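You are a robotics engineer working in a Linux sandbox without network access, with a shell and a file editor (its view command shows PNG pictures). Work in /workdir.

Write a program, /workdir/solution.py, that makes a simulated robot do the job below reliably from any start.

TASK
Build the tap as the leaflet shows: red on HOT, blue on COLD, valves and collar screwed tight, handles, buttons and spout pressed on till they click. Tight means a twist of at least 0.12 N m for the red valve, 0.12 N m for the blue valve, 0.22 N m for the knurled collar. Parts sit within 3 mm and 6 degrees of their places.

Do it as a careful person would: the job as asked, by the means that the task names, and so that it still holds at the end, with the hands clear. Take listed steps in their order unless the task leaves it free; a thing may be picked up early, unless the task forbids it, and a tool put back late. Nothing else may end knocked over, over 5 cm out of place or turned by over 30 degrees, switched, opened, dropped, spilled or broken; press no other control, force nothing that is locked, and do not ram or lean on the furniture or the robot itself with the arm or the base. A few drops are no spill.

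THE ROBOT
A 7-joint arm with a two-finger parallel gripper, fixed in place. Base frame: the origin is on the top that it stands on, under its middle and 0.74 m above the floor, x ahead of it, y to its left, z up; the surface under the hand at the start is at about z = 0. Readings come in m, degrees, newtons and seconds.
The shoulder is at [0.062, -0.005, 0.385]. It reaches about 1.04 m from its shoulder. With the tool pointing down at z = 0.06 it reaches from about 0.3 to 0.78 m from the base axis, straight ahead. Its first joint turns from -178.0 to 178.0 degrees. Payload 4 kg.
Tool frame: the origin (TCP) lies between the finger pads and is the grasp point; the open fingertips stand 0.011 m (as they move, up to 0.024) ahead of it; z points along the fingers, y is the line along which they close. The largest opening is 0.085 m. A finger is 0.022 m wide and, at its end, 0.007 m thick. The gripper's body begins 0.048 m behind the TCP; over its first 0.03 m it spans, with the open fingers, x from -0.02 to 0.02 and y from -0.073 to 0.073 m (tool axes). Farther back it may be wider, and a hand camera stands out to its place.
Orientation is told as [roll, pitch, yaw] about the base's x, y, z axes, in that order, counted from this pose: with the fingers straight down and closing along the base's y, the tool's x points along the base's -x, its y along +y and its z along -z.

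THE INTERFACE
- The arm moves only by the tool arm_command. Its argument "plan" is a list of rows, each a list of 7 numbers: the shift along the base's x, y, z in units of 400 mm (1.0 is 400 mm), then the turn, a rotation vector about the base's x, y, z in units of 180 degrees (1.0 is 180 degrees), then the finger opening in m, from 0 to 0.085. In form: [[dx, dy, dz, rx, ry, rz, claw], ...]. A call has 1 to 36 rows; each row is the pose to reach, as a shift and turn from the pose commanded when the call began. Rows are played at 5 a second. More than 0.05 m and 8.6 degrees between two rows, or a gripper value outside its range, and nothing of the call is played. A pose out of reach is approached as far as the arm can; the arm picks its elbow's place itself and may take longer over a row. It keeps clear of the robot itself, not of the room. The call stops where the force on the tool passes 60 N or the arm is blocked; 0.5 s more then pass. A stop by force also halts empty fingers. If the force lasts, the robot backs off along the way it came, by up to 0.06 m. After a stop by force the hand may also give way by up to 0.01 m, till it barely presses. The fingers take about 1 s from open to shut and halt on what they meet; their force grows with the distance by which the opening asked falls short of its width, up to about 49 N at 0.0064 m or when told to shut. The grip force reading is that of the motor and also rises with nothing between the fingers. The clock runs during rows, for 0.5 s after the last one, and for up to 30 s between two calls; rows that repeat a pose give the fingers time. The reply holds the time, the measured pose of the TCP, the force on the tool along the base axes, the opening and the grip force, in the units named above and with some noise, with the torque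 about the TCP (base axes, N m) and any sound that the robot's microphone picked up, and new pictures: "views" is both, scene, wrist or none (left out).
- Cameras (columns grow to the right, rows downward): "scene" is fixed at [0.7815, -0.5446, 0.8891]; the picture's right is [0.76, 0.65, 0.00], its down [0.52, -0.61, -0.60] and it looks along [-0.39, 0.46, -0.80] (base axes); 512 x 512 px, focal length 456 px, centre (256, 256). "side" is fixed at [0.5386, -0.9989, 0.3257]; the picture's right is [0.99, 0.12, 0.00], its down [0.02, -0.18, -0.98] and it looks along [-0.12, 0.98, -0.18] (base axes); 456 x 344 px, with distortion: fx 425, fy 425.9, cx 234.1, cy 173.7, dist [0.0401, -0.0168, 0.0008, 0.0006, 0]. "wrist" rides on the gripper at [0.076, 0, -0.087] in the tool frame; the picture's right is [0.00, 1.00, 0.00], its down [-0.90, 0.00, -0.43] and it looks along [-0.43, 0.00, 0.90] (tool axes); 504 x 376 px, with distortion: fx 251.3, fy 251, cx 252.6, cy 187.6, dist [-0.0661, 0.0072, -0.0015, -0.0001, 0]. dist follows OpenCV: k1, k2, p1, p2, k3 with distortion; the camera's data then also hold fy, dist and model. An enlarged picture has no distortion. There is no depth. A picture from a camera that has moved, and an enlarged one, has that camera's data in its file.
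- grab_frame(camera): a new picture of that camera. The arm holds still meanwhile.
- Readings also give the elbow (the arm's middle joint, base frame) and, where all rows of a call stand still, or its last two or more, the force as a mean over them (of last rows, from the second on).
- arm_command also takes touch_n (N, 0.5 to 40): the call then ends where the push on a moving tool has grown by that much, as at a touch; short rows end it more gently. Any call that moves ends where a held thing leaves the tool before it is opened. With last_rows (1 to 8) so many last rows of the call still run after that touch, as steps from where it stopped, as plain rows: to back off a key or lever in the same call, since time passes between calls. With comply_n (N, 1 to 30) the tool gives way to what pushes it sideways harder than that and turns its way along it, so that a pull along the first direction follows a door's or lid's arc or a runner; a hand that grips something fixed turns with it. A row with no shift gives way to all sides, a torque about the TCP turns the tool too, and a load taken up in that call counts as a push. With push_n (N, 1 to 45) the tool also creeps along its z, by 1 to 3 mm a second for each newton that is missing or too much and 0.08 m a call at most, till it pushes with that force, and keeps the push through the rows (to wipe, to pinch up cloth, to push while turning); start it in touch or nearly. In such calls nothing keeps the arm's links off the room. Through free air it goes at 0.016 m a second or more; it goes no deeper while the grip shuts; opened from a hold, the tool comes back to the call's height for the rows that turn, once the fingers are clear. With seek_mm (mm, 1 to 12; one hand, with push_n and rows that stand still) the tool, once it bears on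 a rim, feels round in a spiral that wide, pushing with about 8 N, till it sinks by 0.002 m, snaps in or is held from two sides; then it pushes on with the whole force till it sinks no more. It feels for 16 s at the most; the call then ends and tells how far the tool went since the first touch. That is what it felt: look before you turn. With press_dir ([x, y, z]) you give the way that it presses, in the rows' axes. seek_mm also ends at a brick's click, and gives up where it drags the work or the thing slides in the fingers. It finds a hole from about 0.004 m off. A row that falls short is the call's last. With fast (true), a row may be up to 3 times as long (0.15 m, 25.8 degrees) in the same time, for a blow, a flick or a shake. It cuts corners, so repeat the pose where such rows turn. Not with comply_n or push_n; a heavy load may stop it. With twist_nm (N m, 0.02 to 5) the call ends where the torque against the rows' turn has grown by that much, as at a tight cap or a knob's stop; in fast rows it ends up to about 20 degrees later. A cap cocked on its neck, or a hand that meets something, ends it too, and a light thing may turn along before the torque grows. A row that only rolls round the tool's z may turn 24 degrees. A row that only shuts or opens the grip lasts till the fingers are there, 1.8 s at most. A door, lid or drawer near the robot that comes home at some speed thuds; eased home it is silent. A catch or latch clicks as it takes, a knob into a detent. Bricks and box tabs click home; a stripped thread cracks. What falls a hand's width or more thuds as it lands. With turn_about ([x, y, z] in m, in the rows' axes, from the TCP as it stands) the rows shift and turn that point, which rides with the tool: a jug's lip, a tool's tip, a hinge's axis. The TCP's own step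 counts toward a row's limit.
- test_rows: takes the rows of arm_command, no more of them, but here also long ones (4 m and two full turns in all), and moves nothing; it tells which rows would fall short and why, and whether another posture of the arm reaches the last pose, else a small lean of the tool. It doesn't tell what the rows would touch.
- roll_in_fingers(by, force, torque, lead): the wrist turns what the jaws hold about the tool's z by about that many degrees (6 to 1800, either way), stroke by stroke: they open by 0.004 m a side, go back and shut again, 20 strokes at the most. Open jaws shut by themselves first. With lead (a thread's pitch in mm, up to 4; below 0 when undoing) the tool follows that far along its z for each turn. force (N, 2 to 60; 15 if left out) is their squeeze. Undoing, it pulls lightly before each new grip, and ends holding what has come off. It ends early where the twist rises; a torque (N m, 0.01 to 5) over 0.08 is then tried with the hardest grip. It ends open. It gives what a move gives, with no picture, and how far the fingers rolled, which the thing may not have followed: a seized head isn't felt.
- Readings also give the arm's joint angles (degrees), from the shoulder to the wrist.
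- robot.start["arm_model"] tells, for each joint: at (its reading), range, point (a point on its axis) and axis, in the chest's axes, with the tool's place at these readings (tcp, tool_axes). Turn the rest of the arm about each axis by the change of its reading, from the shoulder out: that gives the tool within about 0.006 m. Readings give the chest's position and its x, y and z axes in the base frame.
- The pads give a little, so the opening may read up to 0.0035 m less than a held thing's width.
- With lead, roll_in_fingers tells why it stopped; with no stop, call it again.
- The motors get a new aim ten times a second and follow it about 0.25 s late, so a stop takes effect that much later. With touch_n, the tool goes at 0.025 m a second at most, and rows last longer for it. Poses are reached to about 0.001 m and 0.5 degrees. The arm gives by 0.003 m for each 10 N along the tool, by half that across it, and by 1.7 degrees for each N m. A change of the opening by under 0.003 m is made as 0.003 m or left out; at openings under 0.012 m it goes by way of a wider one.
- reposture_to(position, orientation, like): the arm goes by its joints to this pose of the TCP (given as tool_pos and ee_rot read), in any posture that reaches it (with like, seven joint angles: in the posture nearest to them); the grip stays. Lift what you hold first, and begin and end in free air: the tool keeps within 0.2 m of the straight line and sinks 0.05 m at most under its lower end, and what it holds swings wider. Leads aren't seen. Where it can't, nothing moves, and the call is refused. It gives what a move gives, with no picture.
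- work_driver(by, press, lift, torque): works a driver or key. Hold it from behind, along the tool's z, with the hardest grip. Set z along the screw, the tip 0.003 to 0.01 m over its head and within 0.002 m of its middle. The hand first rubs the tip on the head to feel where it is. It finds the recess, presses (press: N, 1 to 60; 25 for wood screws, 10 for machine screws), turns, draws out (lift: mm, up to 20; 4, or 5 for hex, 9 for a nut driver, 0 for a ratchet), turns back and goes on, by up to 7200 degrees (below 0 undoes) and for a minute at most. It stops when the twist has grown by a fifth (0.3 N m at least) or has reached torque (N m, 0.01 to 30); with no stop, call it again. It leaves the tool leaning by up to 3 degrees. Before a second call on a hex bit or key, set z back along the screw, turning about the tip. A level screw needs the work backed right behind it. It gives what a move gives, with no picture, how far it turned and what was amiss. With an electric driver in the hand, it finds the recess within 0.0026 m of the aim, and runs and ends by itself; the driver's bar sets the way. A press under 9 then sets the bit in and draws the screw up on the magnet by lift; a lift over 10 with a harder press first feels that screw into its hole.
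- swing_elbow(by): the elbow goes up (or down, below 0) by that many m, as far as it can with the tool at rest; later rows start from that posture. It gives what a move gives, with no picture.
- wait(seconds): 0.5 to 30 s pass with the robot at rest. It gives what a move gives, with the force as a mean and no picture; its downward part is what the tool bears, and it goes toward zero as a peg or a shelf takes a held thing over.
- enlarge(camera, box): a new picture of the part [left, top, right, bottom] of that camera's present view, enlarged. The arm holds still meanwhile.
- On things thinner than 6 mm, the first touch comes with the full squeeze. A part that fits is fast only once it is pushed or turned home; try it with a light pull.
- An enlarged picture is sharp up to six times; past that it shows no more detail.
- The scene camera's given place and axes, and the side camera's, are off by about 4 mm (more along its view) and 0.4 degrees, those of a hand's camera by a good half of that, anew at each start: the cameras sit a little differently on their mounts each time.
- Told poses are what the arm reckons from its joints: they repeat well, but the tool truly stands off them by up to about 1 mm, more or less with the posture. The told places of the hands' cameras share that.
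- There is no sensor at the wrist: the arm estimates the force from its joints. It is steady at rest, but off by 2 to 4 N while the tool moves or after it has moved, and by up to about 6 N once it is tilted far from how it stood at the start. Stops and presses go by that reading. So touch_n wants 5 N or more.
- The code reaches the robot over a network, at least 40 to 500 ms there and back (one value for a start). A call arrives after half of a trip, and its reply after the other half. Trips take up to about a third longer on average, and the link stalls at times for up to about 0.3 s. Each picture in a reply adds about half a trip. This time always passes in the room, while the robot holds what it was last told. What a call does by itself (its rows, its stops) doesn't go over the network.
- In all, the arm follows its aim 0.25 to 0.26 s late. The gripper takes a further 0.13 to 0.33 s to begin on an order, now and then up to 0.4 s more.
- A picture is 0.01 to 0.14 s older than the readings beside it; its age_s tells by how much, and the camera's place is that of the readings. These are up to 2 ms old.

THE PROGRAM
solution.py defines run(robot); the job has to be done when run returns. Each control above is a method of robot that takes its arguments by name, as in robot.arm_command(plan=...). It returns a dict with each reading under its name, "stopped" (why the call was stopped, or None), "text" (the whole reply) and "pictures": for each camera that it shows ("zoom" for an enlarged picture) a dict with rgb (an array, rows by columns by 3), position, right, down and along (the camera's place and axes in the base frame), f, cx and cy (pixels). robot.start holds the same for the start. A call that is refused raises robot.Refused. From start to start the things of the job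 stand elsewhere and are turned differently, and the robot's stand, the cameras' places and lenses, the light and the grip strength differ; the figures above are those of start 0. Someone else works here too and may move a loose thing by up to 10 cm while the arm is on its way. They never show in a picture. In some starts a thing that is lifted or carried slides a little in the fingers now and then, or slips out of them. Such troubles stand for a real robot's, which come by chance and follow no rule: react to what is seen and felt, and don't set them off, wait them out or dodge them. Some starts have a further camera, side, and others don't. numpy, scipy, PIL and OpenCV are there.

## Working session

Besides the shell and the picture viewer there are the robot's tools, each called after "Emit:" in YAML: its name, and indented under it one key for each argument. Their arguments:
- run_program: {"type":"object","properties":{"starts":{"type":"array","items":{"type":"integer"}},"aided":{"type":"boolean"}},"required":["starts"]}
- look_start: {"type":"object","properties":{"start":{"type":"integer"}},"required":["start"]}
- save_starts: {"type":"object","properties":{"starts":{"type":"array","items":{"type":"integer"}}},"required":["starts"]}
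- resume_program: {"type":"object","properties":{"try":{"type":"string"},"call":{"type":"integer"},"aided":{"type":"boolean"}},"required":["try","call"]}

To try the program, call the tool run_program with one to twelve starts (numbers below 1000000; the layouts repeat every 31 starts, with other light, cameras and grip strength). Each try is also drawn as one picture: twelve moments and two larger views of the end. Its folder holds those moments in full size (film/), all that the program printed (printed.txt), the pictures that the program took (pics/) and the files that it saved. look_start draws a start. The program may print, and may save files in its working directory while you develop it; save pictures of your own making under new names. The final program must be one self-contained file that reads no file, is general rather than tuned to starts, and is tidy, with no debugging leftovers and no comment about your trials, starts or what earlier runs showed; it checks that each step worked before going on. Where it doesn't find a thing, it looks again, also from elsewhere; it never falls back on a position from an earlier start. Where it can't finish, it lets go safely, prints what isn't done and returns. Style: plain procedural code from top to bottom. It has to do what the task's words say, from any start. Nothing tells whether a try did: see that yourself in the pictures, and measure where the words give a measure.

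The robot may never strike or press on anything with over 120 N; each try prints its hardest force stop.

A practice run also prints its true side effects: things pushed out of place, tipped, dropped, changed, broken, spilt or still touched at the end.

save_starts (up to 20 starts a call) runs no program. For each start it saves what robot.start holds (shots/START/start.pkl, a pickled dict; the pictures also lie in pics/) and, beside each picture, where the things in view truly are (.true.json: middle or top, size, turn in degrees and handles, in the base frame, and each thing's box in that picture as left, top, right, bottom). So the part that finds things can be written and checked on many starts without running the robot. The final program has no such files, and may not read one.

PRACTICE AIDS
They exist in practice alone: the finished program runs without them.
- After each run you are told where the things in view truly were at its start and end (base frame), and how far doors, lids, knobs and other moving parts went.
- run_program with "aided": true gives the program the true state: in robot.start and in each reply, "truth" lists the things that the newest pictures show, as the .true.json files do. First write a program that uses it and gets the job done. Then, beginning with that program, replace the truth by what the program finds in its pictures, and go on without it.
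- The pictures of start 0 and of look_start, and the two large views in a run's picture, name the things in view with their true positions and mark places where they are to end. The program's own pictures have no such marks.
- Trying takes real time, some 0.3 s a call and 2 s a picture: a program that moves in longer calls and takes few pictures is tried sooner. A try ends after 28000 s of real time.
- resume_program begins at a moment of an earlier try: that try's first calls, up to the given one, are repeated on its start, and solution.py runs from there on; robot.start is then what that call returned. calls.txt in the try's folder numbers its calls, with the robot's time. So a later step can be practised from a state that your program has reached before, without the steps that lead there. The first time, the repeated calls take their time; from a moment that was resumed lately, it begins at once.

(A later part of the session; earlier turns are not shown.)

```bash
cd /workdir && cat src/b_see.py
```

```text
# ---------------------------------------------------------------- pictures

def camera_pose(picture):
    pose = shift(picture['position'])
    axes = np.array([picture['right'], picture['down'], picture['along']], float).T
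    pose[:3, :3] = Rotation.from_matrix(axes).as_matrix()
    return pose


def pixels(view, points):
    local = carry(inverse(view.pose), points)
    return view.f * local[..., :2] / np.maximum(local[..., 2:], 1e-3) + view.centre


def rays(view, uv):
    return np.c_[(uv - view.centre) / view.f, np.ones(len(uv))]


def on_level(view, uv, height):
    way = rays(view, uv) @ view.pose[:3, :3].T
    return view.pose[:3, 3] + way * (height - view.pose[2, 3]) / np.minimum(way[:, 2:], -1e-3)


def in_picture(view, uv, border=0):
    return ((uv >= border) & (uv < np.array(view.rgb.shape[1::-1]) - border)).all(-1)


def gradient_tensor(rgb):
    smooth = cv2.GaussianBlur(rgb.astype(np.float32), (0, 0), 0.9)
    gx, gy = cv2.Sobel(smooth, -1, 1, 0) / 8, cv2.Sobel(smooth, -1, 0, 1) / 8
    return np.dstack([(gx * gx - gy * gy).sum(2), 2 * (gx * gy).sum(2)])


def cast(view, mesh, uv):
    """Depth and paint of the mesh's nearest face at each pixel."""
    local = placed(mesh, inverse(view.pose))
    reach = (local['normals'] * local['faces'][:, 0]).sum(1)
    corners = view.f * local['faces'][..., :2] / np.maximum(local['faces'][..., 2:], 1e-3) + view.centre
    keep = (reach < 0) & (corners.max(1) >= uv.min(0)).all(1) & (corners.min(1) <= uv.max(0)).all(1)
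    corners, span = corners[keep], np.roll(corners[keep], -1, axis=1) - corners[keep]
    lines = np.stack([span[..., 1], -span[..., 0],
                      span[..., 0] * corners[..., 1] - span[..., 1] * corners[..., 0]], 0).transpose(2, 0, 1)
    inside = (np.c_[uv, np.ones(len(uv))] @ lines >= -1e-6).all(0)
    slope = rays(view, uv) @ local['normals'][keep].T
    depth = np.c_[np.where(inside, reach[keep] / np.minimum(slope, -1e-9), np.inf), np.full(len(uv), 1e3)]
    return depth.min(1), np.append(local['paint'][keep], BACKGROUND)[depth.argmin(1)]


def contour(view, mesh, spacing, cover=None):
    """Points on the edges of a mesh that the camera can see, and their normals in the picture."""
    edges = mesh['edges']
    facing = np.einsum('eij,ej->ei', mesh['sides'], view.pose[:3, 3] - edges.mean(1)) > 0
    edges = edges[np.where(mesh['sharp'], facing.any(1), facing[:, 0] != facing[:, 1])]
    ends = pixels(view, edges)
    run = np.append(0, np.cumsum(np.minimum(norm(ends[:, 1] - ends[:, 0]), 1000)))
    along = np.interp(np.arange(spacing / 2, run[-1], spacing), run, np.arange(len(run)))
    index = along.astype(int)
    points = edges[index, 0] + (edges[index, 1] - edges[index, 0]) * (along - index)[:, None]
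    normals = unit(ends[index, 1] - ends[index, 0])[:, ::-1] * [1, -1]
    uv = pixels(view, points)
    seen = in_picture(view, uv, 3)
    if seen.any():
        depth = cast(view, joined(mesh, cover) if cover else mesh, uv[seen])[0]
        seen[seen] = carry(inverse(view.pose), points[seen])[:, 2] < depth + 0.4 * MM
    return points[seen], normals[seen]


def edge_offsets(view, uv, normals, width):
    """For each contour point, how far along its normal the picture has an edge, and how surely."""
    steps = np.arange(-int(2.5 * width) - 2, int(2.5 * width) + 3)
    at = (uv[:, None] + normals[:, None] * steps[:, None] - 0.5).astype(np.float32)
    tensor = cv2.remap(view.tensor, at, None, cv2.INTER_LINEAR)
    nx, ny = normals[:, :1], normals[:, 1:]
    aligned = tensor[..., 0] * (nx * nx - ny * ny) + tensor[..., 1] * 2 * nx * ny
    strength = np.sqrt(np.maximum(aligned, 0))
    before, here, after = strength[:, :-2], strength[:, 1:-1], strength[:, 2:]
    peak = (here > before) & (here >= after) & (aligned > 0.7 * norm(tensor))[:, 1:-1]
    offsets = steps[1:-1] + np.clip(0.5 * (before - after) / np.minimum(before + after - 2 * here, -1e-6), -1, 1)
    weights = peak * ramp(here, view.grain, 3 * view.grain) * np.exp(-0.5 * (offsets / width) ** 2)
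    return (weights * offsets).sum(1) / (weights.sum(1) + 1e-9), weights.max(1)


def fit(views, mesh, pose, play, start=2 * MM, axes=np.eye(4), others=(), sway=(0, 0, 0, 0, 0, 0)):
    """Move a mesh till its edges lie on those in the pictures.

    play is how far it may be off: three shifts and three turns, along the given axes. sway is the same
    for the camera on its mount. Returns the pose and the share of the contour that was found.
    """
    scale = np.array([*play, *sway]) * np.tile(np.repeat([1, math.pi / 180], 3), 2)
    middle = middle_of(mesh)
    covers = [joined(view.arm, *others) for view in views]
    moved = np.zeros(12)
    for blur in np.geomspace(start, 0.15 * MM, 6):
        outlines = [contour(view, placed(mesh, pose), 4, cover) for view, cover in zip(views, covers)]
        outlines = [(view, carry(inverse(pose), points), normals)
                    for view, (points, normals) in zip(views, outlines) if len(points) > 10]
        if not outlines:
            return pose, 0.0
        for _ in range(4):
            pivot = carry(pose, middle)
            matrix, target, found = np.eye(12), -moved, []
            for view, points, normals in outlines:
                points = carry(pose, points)
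                uv, local = pixels(view, points), carry(inverse(view.pose), points)
                width = max(blur * view.f / local[:, 2].mean(), 1.0)
                offsets, weights = edge_offsets(view, uv, normals, width)
                seen = np.c_[normals * view.f, -((uv - view.centre) * normals).sum(1)] / local[:, 2:]
                push = seen @ view.pose[:3, :3].T
                rows = np.c_[push @ axes[:3, :3], np.cross(points - pivot, push) @ axes[:3, :3],
                             -seen, -np.cross(local, seen)] * scale / width
                matrix = matrix + 0.1 * (rows.T * weights) @ rows
                target = target + 0.1 * (rows.T * weights) @ offsets / width
                found.append(weights)
            step = np.linalg.solve(matrix, target)
            moved = moved + step
            slide, spin, camera_slide, camera_spin = (step * scale).reshape(4, 3)
            pose = shift(axes[:3, :3] @ slide) @ turn_about(pivot, axes[:3, :3] @ spin, 180 / math.pi) @ pose
            for view in views:
                view.pose = view.pose @ shift(camera_slide) @ turn(camera_spin, 180 / math.pi)
    return pose, float(np.concatenate(found).mean())


def new_view(picture, pose, grey, arm):
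    tensor = gradient_tensor(picture['rgb'])
    grain = max(1.5, 2.5 * math.sqrt(np.percentile(norm(tensor), 30)))
    return SimpleNamespace(rgb=picture['rgb'], pose=pose, f=picture['f'], tensor=tensor, grain=grain, grey=grey,
                           centre=np.array([picture['cx'], picture['cy']], float), arm=arm, layers={},
                           clear=np.ones(tensor.shape[:2], np.float32))


def common_colour(rgb):
    return np.median(np.log(rgb[rgb.max(2) > 70] + 12.0), axis=0)


def hide(view, mesh, border, spared=()):
    """Mark what a mesh covers in the picture, and so many pixels round it, as telling nothing."""
    local = placed(mesh, inverse(view.pose))
    front = ((local['normals'] * local['faces'][:, 0]).sum(1) < 0) & (local['faces'][..., 2] > 0.01).all(1)
    covered = np.zeros(view.clear.shape, np.uint8)
    for corners in np.round(8 * pixels(view, mesh['faces'][front & ~np.isin(mesh['paint'], spared)]) - 4):
        cv2.fillConvexPoly(covered, corners.astype(np.int32), 1, shift=3)
    view.clear[cv2.dilate(covered, None, iterations=border) > 0] = 0


def evidence(rgb, grey, pixel_size):
    """Layers from -1 to 1: for each paint how far a pixel speaks for it, then the direction of edges."""
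    r, g, b = np.moveaxis(np.log(rgb.astype(np.float32) + 12) - grey, 2, 0)
    lit = ramp(np.maximum(r, b), -1.6, -1.2)
    red, blue = lit * ramp(r - 1.25 * g + 0.25 * b, 0.2, 0.4), lit * ramp(b - r, 0.25, 0.55)
    warm = lit * ramp(r - b, 0.08, 0.24) * ramp(r - g, -0.03, 0.03) * (1 - red)
    gold = warm * ramp(g - b, 0.25, 0.5)
    surround = np.log(cv2.medianBlur(rgb[..., 1], min(int(0.04 / pixel_size), 60) * 2 + 1) + 12.0) - grey[1]
    white = ramp(g - surround, 0.04, 0.22) * (1 - ramp(r - b, 0.12, 0.24))
    tensor = gradient_tensor(rgb)
    strength = np.sqrt(norm(tensor))
    edges = tensor * (ramp(strength, 2, 10) / (strength ** 2 + 1e-6))[..., None]
    printed = ramp(cv2.blur(ramp(strength, 3, 8), (7, 7)), 0.2, 0.6) * (1 - gold)
    paints = [warm + gold, 2 * red, 2 * blue, 2 * white, 2 * warm - gold, 2 * printed,
              np.maximum(2 - warm - gold - 2 * red - 2 * blue, 0), 1 + 0 * g]
    return np.dstack([np.dstack(paints) - 1, edges]).astype(np.float32)


def layers_at(view, point, step):
    """The picture's evidence at about one pixel for each step at that point, and its scale."""
    pixel_size = norm(point - view.pose[:3, 3]) / view.f
    scale = min(1.0, 2 ** (round(2 * math.log2(pixel_size / step)) / 2))
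    if scale not in view.layers:
        small = cv2.resize(view.rgb, None, fx=scale, fy=scale, interpolation=cv2.INTER_AREA)
        view.layers[scale] = evidence(small, view.grey, pixel_size / scale)
    clear = cv2.resize(view.clear, None, fx=scale, fy=scale, interpolation=cv2.INTER_AREA)
    return np.pad(view.layers[scale] * clear[..., None], ((1, 1), (1, 1), (0, 0))), scale


def paint_samples(view, mesh, count, cover=None):
    """Points spread over what the camera sees of a mesh and just round it, with their paints."""
    corners = pixels(view, mesh['faces'].reshape(-1, 3))
    low, high = corners.min(0), corners.max(0)
    spacing = math.sqrt((high - low).prod() / count)
    grid = np.stack(np.meshgrid(*[np.arange(a - 1.5 * spacing, b + 2 * spacing, spacing)
                                  for a, b in zip(low, high)]), axis=-1)
    uv = grid.reshape(-1, 2)
    shaded = (mesh['paint'] == WHITE) & (mesh['normals'][:, 2] < 0.6)
    depth, paints = cast(view, dict(mesh, paint=np.where(shaded, PLAIN, mesh['paint'])), uv)
    on = paints != BACKGROUND
    keep = cv2.dilate(on.reshape(grid.shape[:2]).astype(np.uint8), None, iterations=2).ravel() > 0
    depth[~on] = depth[on].max(initial=0.01)
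    if cover:
        keep &= cast(view, cover, uv)[0] > depth
    keep &= paints != PLAIN
    return carry(view.pose, rays(view, uv) * depth[:, None])[keep], paints[keep]


def grid(step, reach, rise=0):
    """Shifts in steps, so far each way over the table and so far up and down."""
    flat, upright = [np.arange(-int(far / step), int(far / step) + 1) * step for far in (reach, rise)]
    return np.stack(np.meshgrid(flat, flat, upright), axis=-1).reshape(-1, 3)


def agreement(view, layers, scale, mesh, slides):
    """For each shift of a mesh, how well its paints and edges agree with a picture's evidence."""
    rim, normals = contour(view, mesh, 2 / scale)
    if len(rim) < 8:
        return np.zeros(len(slides))
    spots, paints = paint_samples(view, mesh, 130)
    lens = np.array([[view.f * scale, 0, view.centre[0] * scale + 1], [0, view.f * scale, view.centre[1] * scale + 1],
                     [0, 0, 1]]) @ view.pose[:3, :3].T
    points = np.concatenate([spots, rim]) - view.pose[:3, 3]
    u, v, w = (lens @ points.T).astype(np.float32)[..., None] + (lens @ slides.T).astype(np.float32)[:, None]
    cells = (np.clip(v / w, 0, len(layers) - 1).astype(int) * layers.shape[1]
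             + np.clip(u / w, 0, layers.shape[1] - 1).astype(int)) * layers.shape[2]
    weights = 1 / np.bincount(paints)[paints] / len(set(paints))
    colour = weights @ layers.take(cells[:len(spots)] + paints[:, None])
    nx, ny = normals.T
    edges = (nx * nx - ny * ny) @ layers.take(cells[len(spots):] + 8) + 2 * nx * ny @ layers.take(cells[len(spots):] + 9)
    return 0.3 * colour + 0.7 * edges / len(rim)


def best_first(matches):
    return sorted(matches, key=lambda match: -match[0])


def search(views, mesh, poses, step, slides):
    """Give each pose the shift that suits the pictures best. Returns their scores and poses, the best first."""
    sheets = [(view, *layers_at(view, carry(poses[0], middle_of(mesh)), step)) for view in views]
    matches = []
    for pose in poses:
        scores = np.mean([agreement(*sheet, placed(mesh, pose), slides) for sheet in sheets], axis=0)
        matches.append((scores.max(), shift(slides[scores.argmax()]) @ pose))
    return best_first(matches)


def best_match(view, thing, poses, step, reach):
    return search([view], thing.rough, poses, step, grid(step, reach))[0]


def blobs(view, paint, height, step, spacing, within):
    """Places at that height, the strongest first, where the picture shows a paint."""
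    layers, scale = layers_at(view, on_level(view, np.array([view.rgb.shape[1::-1]]) / 2, height)[0], step)
    strength = cv2.GaussianBlur(np.maximum(layers[..., paint], 0), (0, 0), 1.5)
    rows, columns = np.nonzero(strength > 0.1)
    points = on_level(view, (np.c_[columns, rows] - 0.5) / scale, height)[np.argsort(-strength[rows, columns])]
    points, places = points[within(points)], []
    while len(points):
        places.append(points[0])
        points = points[norm(points - points[0]) > spacing]
    return places


def colour_match(view, mesh, others=()):
    """From 0 to 1, how well the least fitting of a mesh's paints shows in the picture."""
    layers, scale = layers_at(view, middle_of(mesh), MM)
    spots, paints = paint_samples(view, mesh, 500, joined(view.arm, *others))
    uv = pixels(view, spots)
    seen = in_picture(view, uv, 1) & (paints != BACKGROUND)
    columns, rows = (uv[seen] * scale + 1).astype(int).T
    values, paints = layers[rows, columns, paints[seen]], paints[seen]
    return min([(1 + values[paints == p].mean()) / 2 for p in set(paints) if (paints == p).sum() > 5], default=0)


def letter_turn(view, button, paint):
    """By how many degrees a button must be turned about its axis for x to be its letter's right, and how surely."""
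    x, y = np.meshgrid(*[np.arange(-5.5, 5.55, 0.1)] * 2)
    if paint == RED:
        ink = (abs(x) < 3.3) & (abs(y) < 4) & ((abs(x) > 1.6) | (abs(y) < 0.7))
    else:
        ink = (abs(np.hypot(x, y) - 2.9) < 0.75) & ((x < 0) | (abs(y) > 1.2))
    letter = cv2.GaussianBlur(ink.astype(np.float32), (0, 0), 2)[8:-8, 8:-8]
    face, green = np.dstack([x, y, 16 + 0 * x]) * MM, view.rgb[..., 1].astype(np.float32)
    scores = []
    for degrees in range(-180, 180):
        uv = pixels(view, carry(button @ turn(Z, degrees), face)) - 0.5
        patch = cv2.remap(green, uv.astype(np.float32), None, cv2.INTER_LINEAR)
        scores.append(cv2.matchTemplate(patch, letter, cv2.TM_CCOEFF_NORMED).max())
    return int(np.argmax(scores)) - 180, max(scores)


def ink_share(view, labels, others):
    """How much of the labels' places shows their colours."""
    layers, scale = layers_at(view, middle_of(labels), 0.5 * MM)
    spots, paints = paint_samples(view, labels, 6000)
    uv = pixels(view, spots)
    seen = in_picture(view, uv, 1) & (paints != BACKGROUND)
    columns, rows = (uv[seen] * scale + 1).astype(int).T
    return np.maximum(layers[rows, columns, paints[seen]], 0).sum() / max(seen.sum(), 1)
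```

```bash
cd /workdir && cat src/e_look.py
```

```text
# ---------------------------------------------------------------- finding

LIKE_ENOUGH = 0.45


def new_camera(name, picture):
    pose = camera_pose(picture)
    return SimpleNamespace(
        mount=inverse(now.tool) @ pose if name == 'wrist' else pose, fix=np.eye(4), grey=common_colour(picture['rgb']),
        lens=np.array([[picture['f'], 0, picture['cx']], [0, picture['f'], picture['cy']], [0, 0, 1]]),
        distortion=np.array(picture.get('dist', np.zeros(5))), size=np.array(picture['rgb'].shape[1::-1], float))


def look(name, point=None, window=0.0):
    """A new view through a camera: all of it, or a window of that height round a point."""
    camera = now.cameras[name]
    middle = half = camera.size / 2
    if point is not None:
        pose = (now.tool if name == 'wrist' else np.eye(4)) @ camera.mount @ camera.fix
        local = np.maximum(carry(inverse(pose), point), (-1, -1, 0.02))
        half = half * np.clip(window * camera.lens[0, 0] * norm(local) / local[2] ** 2 / camera.size[1], 1 / 6, 1)
        middle = cv2.projectPoints(local, np.zeros(3), np.zeros(3), camera.lens, camera.distortion)[0].ravel()
        middle = np.clip(middle, half, camera.size - half)
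    box = np.clip([middle - half, middle + half], 0, camera.size).ravel()
    picture = now.robot.enlarge(camera=name, box=box.tolist())['pictures']['zoom']
    boxes = arm_boxes(now.joints, now.width)[:9 if name == 'wrist' else None] / MM
    arm = placed(joined(*[block(*box.T, PLAIN) for box in boxes]), now.tool)
    view = new_view(picture, camera_pose(picture) @ camera.fix, camera.grey, arm)
    view.camera = name
    hide(view, arm, 2)
    return view


def other_meshes(*left_out):
    meshes = [placed(thing.rough, thing.pose) for thing in known_things(*left_out)]
    if now.held and all(now.held is not thing for thing in left_out):
        meshes.append(placed(now.held.rough, now.tool @ now.hold))
    return meshes


def on_table(points):
    if now.tap.pose is None:
        return norm(points) < 1.1
    return (abs(carry(inverse(now.tap.pose), points)[:, :2]) < (0.65, 0.42)).all(1)


def likeness(views, thing, pose, play, start, axes=np.eye(4)):
    """Fit a thing near that pose. Returns how like the pictures it is, from 0 to 1, and the fitted pose."""
    others = other_meshes(thing)
    pose, edges = fit(views, thing.mesh, pose, play, start, axes, others)
    return min(edges, colour_match(views[0], placed(thing.mesh, pose), others) + 0.15), pose


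def examine(view, thing, poses, reach):
    """The best fit for a thing that rests within reach of one of these poses, and its likeness."""
    pose = best_match(view, thing, poses, thing.step / 2, reach)[1]
    poses = [turn_about(centre_of(thing, pose), Z, yaw) @ pose for yaw in (0, -3, 3, -6, 6)]
    pose = best_match(view, thing, poses, thing.step / 3, 2 * thing.step)[1]
    tip = {'valve': 5, 'spout': 2, 'tap': 0.1, 'leaflet': 0.1}.get(thing.kind, 1.5)
    return likeness([view], thing, pose, [4 * MM, 4 * MM, 1.5 * MM, tip, tip, 4], thing.step)


def close_looks(view, thing, rests):
    """Close views of the likeliest places for a thing in a wide view, each with the poses to try there."""
    if thing.kind == 'leaflet':
        places = carry(now.tap.pose, [(x, y, 0) for x in (-0.2, 0, 0.2) for y in (0.2, 0.4)])
    else:
        places = blobs(view, thing.paint, centre_of(thing, rests[0])[2], thing.step, 0.8 * thing.reach, on_table)
    matches = best_first(best_match(view, thing, [shift(*place[:2], 0) @ rest for rest in rests], thing.step, thing.reach)
                         for place in places[:40])
    tried = [centre_of(other) for other in known_things() if other.size < 0.1]
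    for score, pose in matches[:6]:
        centre = centre_of(thing, pose)
        if score > 0.2 and all(norm(centre - place) > 0.012 for place in tried):
            tried.append(centre)
            yield (look(view.camera, centre, thing.size + 0.025),
                   [shift(*centre[:2], 0) @ rest for rest in rests] if thing.size < 0.1 else [pose])


def without_known(view, spared=()):
    for mesh in other_meshes():
        hide(view, mesh, 1, spared)
    return view


def find_in(camera, wanted):
    """Look for things in a camera's whole view, and make sure of each in a close view."""
    view = without_known(look(camera))
    for thing in wanted:
        facing = turn(Z, heading(now.tap.pose[:, 0]) if thing.kind == 'leaflet' else 0)
        for close, poses in close_looks(view, thing, [facing @ rest for rest in thing.rests]):
            score, pose = examine(close, thing, poses, 4 * thing.step)
            if score > LIKE_ENOUGH:
                thing.pose = pose
                hide(view, placed(thing.rough, pose), 1)
                break


def view_from_above(point, distance, earlier=()):
    """Take the wrist camera to where it has a free view down on a point, and another one than it had earlier."""
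    mount, points, poses, costs = now.cameras['wrist'].mount, obstacles(), [], []
    for side, tilt in itertools.product(range(-180, 180, 30), (0, 15, 30, 45, 60)):
        tool = hand_pose(point, heading(point - SHOULDER) + side, tilt) @ shift(-carry(mount, distance * Z))
        seen = carry(inverse(tool @ mount), points)
        blocked = ((norm(seen[:, :2]) < 0.02) & (seen[:, 2] < distance - 0.03)).any()
        alike = any(angle_between((tool @ mount)[:3, 2], point - view.pose[:3, 3]) < 32 for view in earlier)
        poses.append(tool)
        costs.append(abs(side) / 90 + 4 * blocked + 8 * alike)
    go_to_any(poses, costs)


def lookouts(hint=None):
    """Move the arm over more and more of the table, and name the cameras to look through meanwhile."""
    yield 'scene'
    places = [(carry(now.tap.pose, (x, y, 0)), 0.42) for y in (0.12, -0.2) for x in (0, -0.33, 0.33)]
    if hint is not None:
        places = sorted(places + [(hint * (1, 1, 0), 0.34)], key=lambda place: norm(place[0] - hint))
    for index, (place, distance) in enumerate(places):
        try:
            view_from_above(place, distance)
        except Mishap:
            continue
        yield from ('wrist', 'scene') if index % 2 == 0 else ('wrist',)


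def find(wanted):
    for camera in lookouts():
        find_in(camera, [thing for thing in wanted if thing.pose is None])
        if all(thing.pose is not None for thing in wanted):
            break


def on_column(part, point):
    """Whether a point is at or over the top of the column that a part goes on."""
    x, y, z = carry(inverse(now.tap.pose), point)
    return math.hypot(x - part.x, y) < 0.04 and z > 0.06


def within_column(part, pose):
    """Whether a pose would have a part lower on its column than it can get."""
    x, y, z = carry(inverse(now.tap.pose), centre_of(part, pose))
    return math.hypot(x - part.x, y) < 0.02 and z < part.home + middle_of(part.mesh)[2] - 5 * MM and part.kind != 'spout'


def refined(views, part, pose):
    """Likeness and pose of a part that is roughly in that pose in some views."""
    for degrees in (9, 6, 4):
        poses = [turn_about(centre_of(part, pose), axis, degrees) @ pose for axis in (0 * X, X, -X, Y, -Y, Z, -Z)]
        pose = search(views, part.rough, poses, part.step / 2, grid(part.step / 2, part.step, part.step))[0][1]
    return likeness(views, part, pose, [3 * MM] * 3 + [6] * 3, part.step)


def pin_down(part, point):
    """Measure from two sides a part that lies near a point in any way at all, if it is there."""
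    views, reach = [], 0.015 + part.size / 4
    poses = [shift(point) @ attitude for attitude in attitudes(part)]
    for rise in (0, reach):
        view_from_above(point, 0.2 + part.size, views)
        view = look('wrist', point, part.size + 0.07)
        views.append(view if on_column(part, point) else without_known(view, (WOOD, PLAIN)))
        matches = search(views, part.rough, poses, part.step, grid(part.step, reach, rise))
        poses = [pose for _, pose in matches if not within_column(part, pose)][:50]
    fits = [(0, None)]
    while poses and len(fits) < 6:
        fits.append(refined(views, part, poses[0]))
        poses = [pose for pose in poses if angle_between(pose[:3, 2], poses[0][:3, 2]) > 25
                 or part.kind == 'spout' and angle_between(pose[:3, 0], poses[0][:3, 0]) > 25]
    score, pose = best_first(fits)[0]
    part.pose = pose if score > LIKE_ENOUGH else None


def find_again(part):
    """Look for a part that was dropped or moved; first on its column, if that is where it was last."""
    if part.last_seen is not None and on_column(part, part.last_seen):
        pin_down(part, carry(now.tap.pose @ shift(part.x, 0, part.landing), middle_of(part.mesh)))
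    for camera in lookouts(part.last_seen) if part.pose is None else ():
        sightings = []
        for close, poses in close_looks(without_known(look(camera), (WOOD, PLAIN)), part, part.rests + part.tumbles):
            sightings.append(best_match(without_known(close, (WOOD, PLAIN)), part, poses, part.step / 2, 4 * part.step))
            if sightings[-1][0] > 0.5:
                break
        for score, pose in best_first(sightings)[:2]:
            if score > 0.25 and part.pose is None:
                pin_down(part, centre_of(part, pose))
        if part.pose is not None:
            break
    if part.pose is None:
        raise Mishap('it was not found')


def find_tap():
    """Find the tap in the scene camera's view and tell its HOT side by the labels; the arm makes way if need be."""
    tap, labels = now.tap, labels_mesh()
    for side in (None, 0, -60, 60):
        if side is not None:
            move(lifted(now.tool, max(0.4 - now.tool[2, 3], 0)))
            swing(np.array([side, -5, 0, 95, 0, 90, 0]))
        tap.pose = None
        find_in('scene', [tap])
        if tap.pose is not None:
            view = look('scene', centre_of(tap), 0.3)
            ways = [tap.pose, tap.pose @ turn(Z, 180)]
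            inks = [ink_share(view, placed(labels, pose), other_meshes()) for pose in ways]
            if max(inks) > 2 * min(inks) + 0.03:
                tap.pose = ways[np.argmax(inks)]
                return
    tap.pose = None
    raise Mishap('the tap was not found')


def correct_camera(views, play, sway, start):
    """Fit the tap and the camera's mount together."""
    told = views[0].pose
    body = body_mesh(32) if views[0].camera == 'wrist' else now.tap.mesh
    now.tap.pose, edges = fit(views, body, now.tap.pose, play, start, others=other_meshes(now.tap), sway=sway)
    camera = now.cameras[views[0].camera]
    camera.fix = camera.fix @ inverse(told) @ views[0].pose
    return edges


def measure_tap():
    """Look at the tap from all round, to learn its place and how the cameras truly sit."""
    tap, views = now.tap, []
    tap.pose = shift(*tap.pose[:2, 3], 0) @ turn(Z, heading(tap.pose[:, 0]))
    set_fingers(0.085)
    outwards = heading(tap.pose[:3, 3] - SHOULDER)
    for side, tilt in ((-120, 0), (0, 0), (120, 0), (60, -30)):
        options = list(itertools.product((0, -20, 20, -40, 40), (0.16, 0.2, 0.25)))
        go_to_any([hand_pose(carry(tap.pose, (0, 0, 0.06)), outwards + side + more, tilt) @ shift(0, 0, 0.06 - height)
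                   for more, height in options], [abs(more) / 10 + 30 * height for more, height in options])
        if not views:
            tap.pose = best_match(look('wrist'), tap, [tap.pose], 1.5 * MM, 0.025)[1]
        views += [look('wrist', carry(tap.pose, (x, 0, 0.05)), 0.085) for x in (-0.09, 0, 0.09)]
    if correct_camera(views, [5 * MM, 5 * MM, 0.3 * MM, 0.03, 0.03, 1], [3 * MM] * 3 + [0.4] * 3, 3 * MM) < 0.3:
        raise Mishap('the tap does not look as it should')
    views = [look('scene', carry(tap.pose, (x, 0, 0.03)), 0.18) for x in (-0.07, 0.07)]
    correct_camera(views, [0] * 6, [6 * MM] * 3 + [0.4] * 3, 8 * MM)


def get_to_know_the_table():
    find_tap()
    find([now.leaflet])
    measure_tap()
    score, pose = examine(look('scene'), now.leaflet, [now.leaflet.pose], 0.03) if now.leaflet.pose is not None else (0, None)
    if score > LIKE_ENOUGH:
        now.leaflet.pose = pose
    order = ['spout', 'rack', 'handle', 'collar', 'shroud', 'valve', 'button', 'liner']
    wanted = sorted([thing for thing in now.things if thing.kind in order], key=lambda thing: order.index(thing.kind))
    find(wanted)
    if wanted[0].pose is not None:
        now.holder.pose = shift(*wanted[0].pose[:2, 3], 0) @ turn(Z, heading(wanted[0].pose[:, 0]))
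```

```bash
cd /workdir && ls dev runs && cat dev/mk.sh dev/stress.py dev/L2.py dev/sum.sh dev/seg.sh; ls dev/hook*; cat dev/hook*.py
```

```text
dev:
L.py
L2.py
b1.py
ba0.py
ba1.py
base.py
c1.py
c2.py
c3.py
c4.py
cal0.npy
e1.py
e10.py
e11.py
e12.py
e2.py
e3.py
e4.py
e5.py
e6.py
e7.py
e8.py
e9.py
ed.py
edg.py
ex.py
f1.py
f2.py
f3.py
f4.py
f5.py
f6.py
hooks.py
k1.py
lay.py
mk.sh
mock.py
mon.py
p1.py
p2.py
p3.py
p4.py
p5.py
pr.py
prof.py
q1.py
q2.py
r_all.py
r_know.py
r_t.py
rep.py
seg.sh
shp.py
stress.py
sum.sh
t1.py
tr.py
ut.py
zz.py

runs:
002_start0
003_start0
004_start0
005_start0
006_start2
007_start2
008_start2
009_start2
010_start2
011_start2
012_start2
013_start2
014_start0
015_start0
015_start1
015_start2
015_start3
016_start2
017_start2
018_start2
019_start2
020_start2
021_start2
022_start2
023_start2
024_start2
025_start0
025_start1
026_start2
#!/bin/bash
cd /workdir; cat src/*.py dev/hooks.py "$@" > solution.py; python -m py_compile solution.py && wc -l solution.py

# ======== stress test: let go of each part once, somewhere on its way
import random as _random
_S = SimpleNamespace(rng=None, dropped=set(), left=None)
_command0 = command
def command(control, aim=None, **k):
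    if _S.rng is None:
        _S.rng = _random.Random(int(now.cameras['scene'].grey[0] * 1e6) + SEED)
    part = now.held
    if part and part.name not in _S.dropped and part.kind in KINDS and aim is not None and miss(aim) > 5 * MM and now.width > 3 * MM:
        if _S.left is None:
            _S.left = _S.rng.uniform(0.5, 5.5)
        if _S.left < 1:
            share, _S.left = _S.rng.uniform(0.3, 1), None
            _S.dropped.add(part.name)
            try:
                if control == 'reposture_to':
                    j = now.joints + share * (np.array(k['like']) - now.joints); t = tool_pose(j)
                    o = Rotation.from_matrix(t[:3, :3] * [-1, 1, -1]).as_euler('xyz', degrees=True)
                    _command0(control, t, position=t[:3, 3].tolist(), orientation=o.tolist(), like=j.tolist())
                else:
                    plan = np.array(k['plan']); plan[:, :6] *= share
                    _command0(control, None, **dict(k, plan=plan.tolist()))
            except Mishap:
                pass
            log('  DROP', part.name, _p(now.tool @ now.hold))
            _command0('arm_command', None, plan=[[0, 0, 0, 0, 0, 0, min(now.width + 0.02, 0.085)]] * 3)
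            _command0('arm_command', None, plan=[[0, 0, 0, 0, 0, 0, 0]])
            now.stop = 'the held thing left the tool (test)'
            return
        _S.left -= 1
    return _command0(control, aim, **k)
import glob,json,sys,os,pickle,re,time
sys.path.insert(0,'/workdir/dev')
src=''.join(open(f).read() for f in sorted(glob.glob('/workdir/src/[a-y]_*.py')))
open('/tmp/all.py','w').write(src); exec(compile(src,'/tmp/all.py','exec'))
from PIL import Image
np.set_printoptions(precision=4,suppress=True,linewidth=200)
NOARM=block((0,1),(0,1),(-900,-899),PLAIN)
def rundir(r): return glob.glob('/workdir/runs/'+r+'*')[0]
def loadp(f):
    p=json.load(open(f.replace('.png','.json'))); p['rgb']=np.array(Image.open(f).convert('RGB')); return p
def load_state(r,tag=''):
    f=sorted(glob.glob(rundir(r)+'/state_'+tag+'*'))[0]
    vars(now).update(pickle.load(open(f,'rb')))
    fresh={t.name:t for t in (*new_fixtures(),*new_parts())}
    for t in now.things:
        for k,v in vars(fresh[t.name]).items():
            if k not in ('pose','done','last_seen'): setattr(t,k,v)
def V(r,n,cam=None):
    calls=[int(l.split()[0]) for l in open(rundir(r)+'/calls.txt') if 'enlarge' in l]
    p=loadp(sorted(glob.glob(rundir(r)+'/pics/*_zoom.png'),key=lambda f:int(os.path.basename(f).split('_')[0]))[calls.index(n)])
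    cam=cam or ('scene' if p['rgb'].shape[0]==512 else 'wrist')
    c=now.cameras[cam]; v=new_view(p,camera_pose(p)@c.fix,c.grey,NOARM); v.camera=cam; return v
def thing(name): return [t for t in now.things if name in t.name][0]
def overlay(view,meshes,k=1,sp=3,cover=None):
    im=cv2.resize(view.rgb,None,fx=k,fy=k,interpolation=cv2.INTER_CUBIC)
    for m in meshes:
        pts,n=contour(view,m,sp,cover)
        if len(pts)==0: continue
        uv=pixels(view,pts); o,w=edge_offsets(view,uv,n,1.0)
        for (u,v),ww in zip(uv*k,w):
            cv2.circle(im,(int((u-.5)*16),int((v-.5)*16)),8,(0,255,0) if ww>0.4 else (255,0,255),-1,cv2.LINE_AA,4)
    return im
def montage(ims,out='/tmp/a.png',cols=3,labels=None):
    h=max(i.shape[0] for i in ims); w=max(i.shape[1] for i in ims)
    rows=(len(ims)+cols-1)//cols
    M=np.zeros((rows*h,cols*w,3),np.uint8)
    for k,i in enumerate(ims):
        if labels is not None:
            i=np.ascontiguousarray(i).copy(); cv2.putText(i,str(labels[k]),(4,16),0,0.5,(0,0,0),3); cv2.putText(i,str(labels[k]),(4,16),0,0.5,(255,255,0),1)
        M[(k//cols)*h:(k//cols)*h+i.shape[0],(k%cols)*w:(k%cols)*w+i.shape[1]]=i
    Image.fromarray(M).save(out)
def P(pose):
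    pose=inverse(now.tap.pose)@pose
    return '(%.1f %.1f %.1f | yaw %.1f tilt %.1f)' % (*(pose[:3, 3] / MM), heading(pose[:, 0]), angle_between(pose[:3, 2], Z))
def likes(r,word):
    out=[]
    for l in open(glob.glob(rundir(r)+'/log.txt')[0] if glob.glob(rundir(r)+'/log.txt') else rundir(r)+'/printed.txt'):
        m=re.search(r' c(\d+) .* like (\w+) (.*?) ([\d.]+) \(',l)
        if m and word in m[3]: out.append((int(m[1]),m[2],m[3],float(m[4])))
    return out
#!/bin/bash
# short view of a run's log
f=$(ls -d /workdir/runs/$1*|head -1)/log.txt
grep -E "=== install|plan |PRINT|INSPECT|FASTEN|LETGO|REFUSED|heard|left the tool|PINNED|FIND AGAIN|DROP" $f | sed -E 's/ r[0-9]+ +cpu[0-9]+ *//; s/ +/ /g' | cut -c1-${2:-170}
#!/bin/bash
# seg.sh RUN from to : log lines between calls
f=$(ls -d /workdir/runs/$1*|head -1)/log.txt
awk -v a=$2 -v b=$3 '{match($0,/ c[0-9]+/); c=substr($0,RSTART+2,RLENGTH-2)+0; if(c>=a&&c<=b)print}' $f | grep -v "   look " | sed -E 's/ r[0-9]+ +cpu[0-9]+ *//; s/ +/ /g; s/stopped in row/row/; s/the force on the tool changed by as much as.*/TOUCH/' | cut -c1-${4:-190}
dev/hooks.py


# ======== development hooks
import time as _time, pickle as _pickle, os as _os
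from PIL import Image as _Image
np.set_printoptions(precision=4, suppress=True, linewidth=200)
_D = SimpleNamespace(t0=_time.time(), c0=_time.process_time(), sim=0.0, n=0, calls=0, save=True)
def log(*a):
    with open('log.txt', 'a') as f:
        _print('[%4d c%-3d r%-4d cpu%-3d]' % (_D.sim, _D.calls, _time.time() - _D.t0, _time.process_time() - _D.c0), *a, file=f)
_print = print
def print(*a):
    log('PRINT', *a); _print(*a, flush=True)
def _p(pose):
    if now.tap.pose is not None: pose = inverse(now.tap.pose) @ pose
    return '(%.1f %.1f %.1f | yaw %.1f tilt %.1f)' % (*(pose[:3, 3] / MM), heading(pose[:, 0]), angle_between(pose[:3, 2], Z))
def _overlay(view, mesh, others, tag):
    im = np.ascontiguousarray(view.rgb).copy()
    pts, n = contour(view, mesh, 4, joined(view.arm, *others))
    if len(pts):
        uv = pixels(view, pts); o, w = edge_offsets(view, uv, n, 1.0)
        for (u, v), ww in zip(uv, w):
            cv2.circle(im, (int((u - .5) * 16), int((v - .5) * 16)), 8, (0, 255, 0) if ww > 0.4 else (255, 0, 255), -1, cv2.LINE_AA, 4)
    cv2.putText(im, tag, (4, 14), 0, 0.45, (0, 0, 0), 3); cv2.putText(im, tag, (4, 14), 0, 0.45, (255, 255, 0), 1)
    _D.n += 1
    _Image.fromarray(im).save('fit_%03d.jpg' % _D.n, quality=88)
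def _wrap(name, after=None, before=None):
    f = globals().get(name)
    if f is None: return
    def g(*a, **k):
        if before: before(*a, **k)
        r = f(*a, **k)
        if after: after(r, *a, **k)
        return r
    globals()[name] = g
def _cmd(_, control, aim=None, **k):
    r = _D.reply; _D.sim = r['time']; _D.calls += 1
    extra = {a: b for a, b in k.items() if a not in ('plan', 'position', 'orientation', 'like')}
    notes = [l for l in r['text'].split('\n') if l.split(':')[0] not in ('time', 'tool_pos', 'ee_rot', 'force', 'ft_torque', 'gripper_width', 'finger_force', 'joint angles', 'elbow', 'chest position', 'chest axes', 'mean force') and not l.startswith('joints allow')]
    log('   .', control[:5], len(k.get('plan', [])), _p(now.tool @ turn(X, 180)), 'w%.1f' % (now.width / MM), 'F', now.force, 'J', np.round(now.joints).astype(int), extra or '', '>> ' + ' | '.join(notes) if notes else '')
_wrap('command', _cmd)
_wrap('take_readings', None, lambda r: setattr(_D, 'reply', r))
def _look(r, *a, **k):
    _D.calls += 1; r.number = _D.calls
    if r.camera == 'wrist':
        m = inverse(now.cameras['wrist'].mount @ now.cameras['wrist'].fix) @ inverse(now.tool) @ r.pose
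        log('      look', np.round(m[:3, 3] / MM, 1), np.round(turn_between(np.eye(4), m), 2))
_wrap('look', _look)
def _fit(r, views, mesh, pose, play, start=0, axes=None, others=(), sway=None):
    if _D.save:
        for v in views: _overlay(v, placed(mesh, r[0]), others, 'c%d e%.2f' % (v.number, r[1]))
    d = inverse(pose) @ r[0]
    log('      fit #%d c%d edges %.2f moved' % (_D.n, views[0].number, r[1]), np.round((carry(r[0], middle_of(mesh)) - carry(pose, middle_of(mesh))) / MM, 1), np.round(turn_between(pose, r[0]), 1))
_wrap('fit', _fit)
_wrap('likeness', lambda r, views, thing, *a, **k: log('    like', views[0].camera, thing.name, '%.2f' % r[0], _p(r[1])))
_wrap('ink_share', lambda r, *a: log('    ink %.3f' % r))
_wrap('letter_turn', lambda r, *a: log('    letter', r))
_wrap('correct_camera', lambda r, views, *a: log('  camera', views[0].camera, now.cameras[views[0].camera].fix[:3, 3] / MM, turn_between(np.eye(4), now.cameras[views[0].camera].fix), 'tap', now.tap.pose[:3, 3], heading(now.tap.pose[:, 0]), now.tap.pose[:3, 2]))
_wrap('find_in', lambda r, camera, wanted, *a: log('  find_in', camera, 'missing:', [t.name for t in wanted if t.pose is None]))
def _known(*a):
    for t in now.things:
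        log('  KNOWN', t.name, None if t.pose is None else (centre_of(t), round(heading(t.pose[:, 0]), 1), _p(t.pose)))
_wrap('get_to_know_the_table', _known)
def _dump(tag):
    _pickle.dump({k: v for k, v in vars(now).items() if k != 'robot'}, open('state_%s_c%d.pkl' % (tag, _D.calls), 'wb'))

_wrap('install', lambda r, part: log('=== end', part.name, part.done), lambda part: (_dump('%02d' % [p.name for p in now.parts].index(part.name)), log('=== install', part.name)))
def _grip(r, part):
    t = part.pose @ inverse(r.hold)
    log('  plan', part.name, 'tool', _p(t @ turn(X, 180)), 'camup %.2f' % t[2, 0], 'width', r.width, 'open', r.opening, 'J', np.round(r.joints), 'detour' if part.detour else '')
_wrap('plan_pick', _grip)
_wrap('measure_hold', lambda r, *a: log('  hold', np.round(now.hold[:3, 3] / MM, 1), np.round(now.hold[:3, 2], 3)), lambda *a: log('  hold before', np.round(now.hold[:3, 3] / MM, 1), np.round(now.hold[:3, 2], 3)))
_wrap('inspect', lambda r, part: log('  INSPECT', part.name, _p(part.pose)))
_wrap('let_go', None, lambda part, *a: log('  LETGO', part.name, _p(now.tool @ now.hold)))
_wrap('fasten', lambda r, part: log('  FASTEN', part.name, r, _p(part.pose)))
def _resume(robot, path):
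    now.robot = _Proxy(robot)
    fresh = {t.name: t for t in (*new_fixtures(), *new_parts())}
    vars(now).update(_pickle.load(open(path, 'rb')))
    for t in now.things:
        for k, v in vars(fresh[t.name]).items():
            if k not in ('pose', 'done', 'last_seen', 'detour'): setattr(t, k, v)
    take_readings(robot.start) if 'tool_pos' in robot.start else None
    now.aim, now.aim_weight = now.tool, 0
class _Proxy:
    def __init__(s, robot): s.r = robot
    def __getattr__(s, n):
        if n == 'reposture_to':
            def h(**k):
                try: return s.r.reposture_to(**k)
                except s.r.Refused as e:
                    log('   REFUSED', np.round(k['like']), e); raise
            return h
        if n != 'enlarge': return getattr(s.r, n)
        def g(**k):
            r = s.r.enlarge(**k); _D.sim = r.get('time', _D.sim)
            part = getattr(_D, 'part', None)
            if part is not None and now.tap.pose is not None:
                for t in r.get('truth', []):
                    if part.kind in t['name'] and (part.paint not in (RED, BLUE) or part.name.split()[0] in t['name']) and not (part.kind == 'valve' and 'shroud' in t['name']) and not (part.kind == 'spout' and 'liner' in t['name']):
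                        line = 'TRUE %s %s yaw %d tilt %s' % (t['name'], np.round(carry(inverse(now.tap.pose), t['centre']) / MM, 1), round(t['yaw'] - heading(now.tap.pose[:, 0])), t['tilt'])
                        if line != getattr(_D, 'true', ''): log('      ' + line)
                        _D.true = line
            return r
        return g
def _begin(r, robot): now.robot = _Proxy(robot)
_wrap('begin', _begin)
_wrap('install', None, lambda part: setattr(_D, 'part', part))
_wrap('run', lambda r, robot: (_dump('end'), print('real', int(_time.time() - _D.t0))))
def _pin0(part, point):
    _dump('pin'); log('  PIN', part.name, np.round(carry(inverse(now.tap.pose), point) / MM))
def _pin1(r, part, point):
    log('  PINNED', part.name, None if part.pose is None else (np.round(carry(inverse(now.tap.pose), centre_of(part)) / MM, 1), _p(part.pose)), getattr(_D, 'true', ''))
_wrap('pin_down', _pin1, _pin0)
_wrap('find_again', None, lambda part: (_dump('lost'), log('  FIND AGAIN', part.name)))
_wrap('best_route', lambda r, *a: log('    route', None if r is None else len(r[1])))
_wrap('best_match', lambda r, view, thing, poses, step, reach: log('      match', thing.name, '%.2f' % r[0], _p(r[1])) if thing.last_seen is not None and abs(reach - 4 * thing.step) < 1e-9 and step < thing.step else None)
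```

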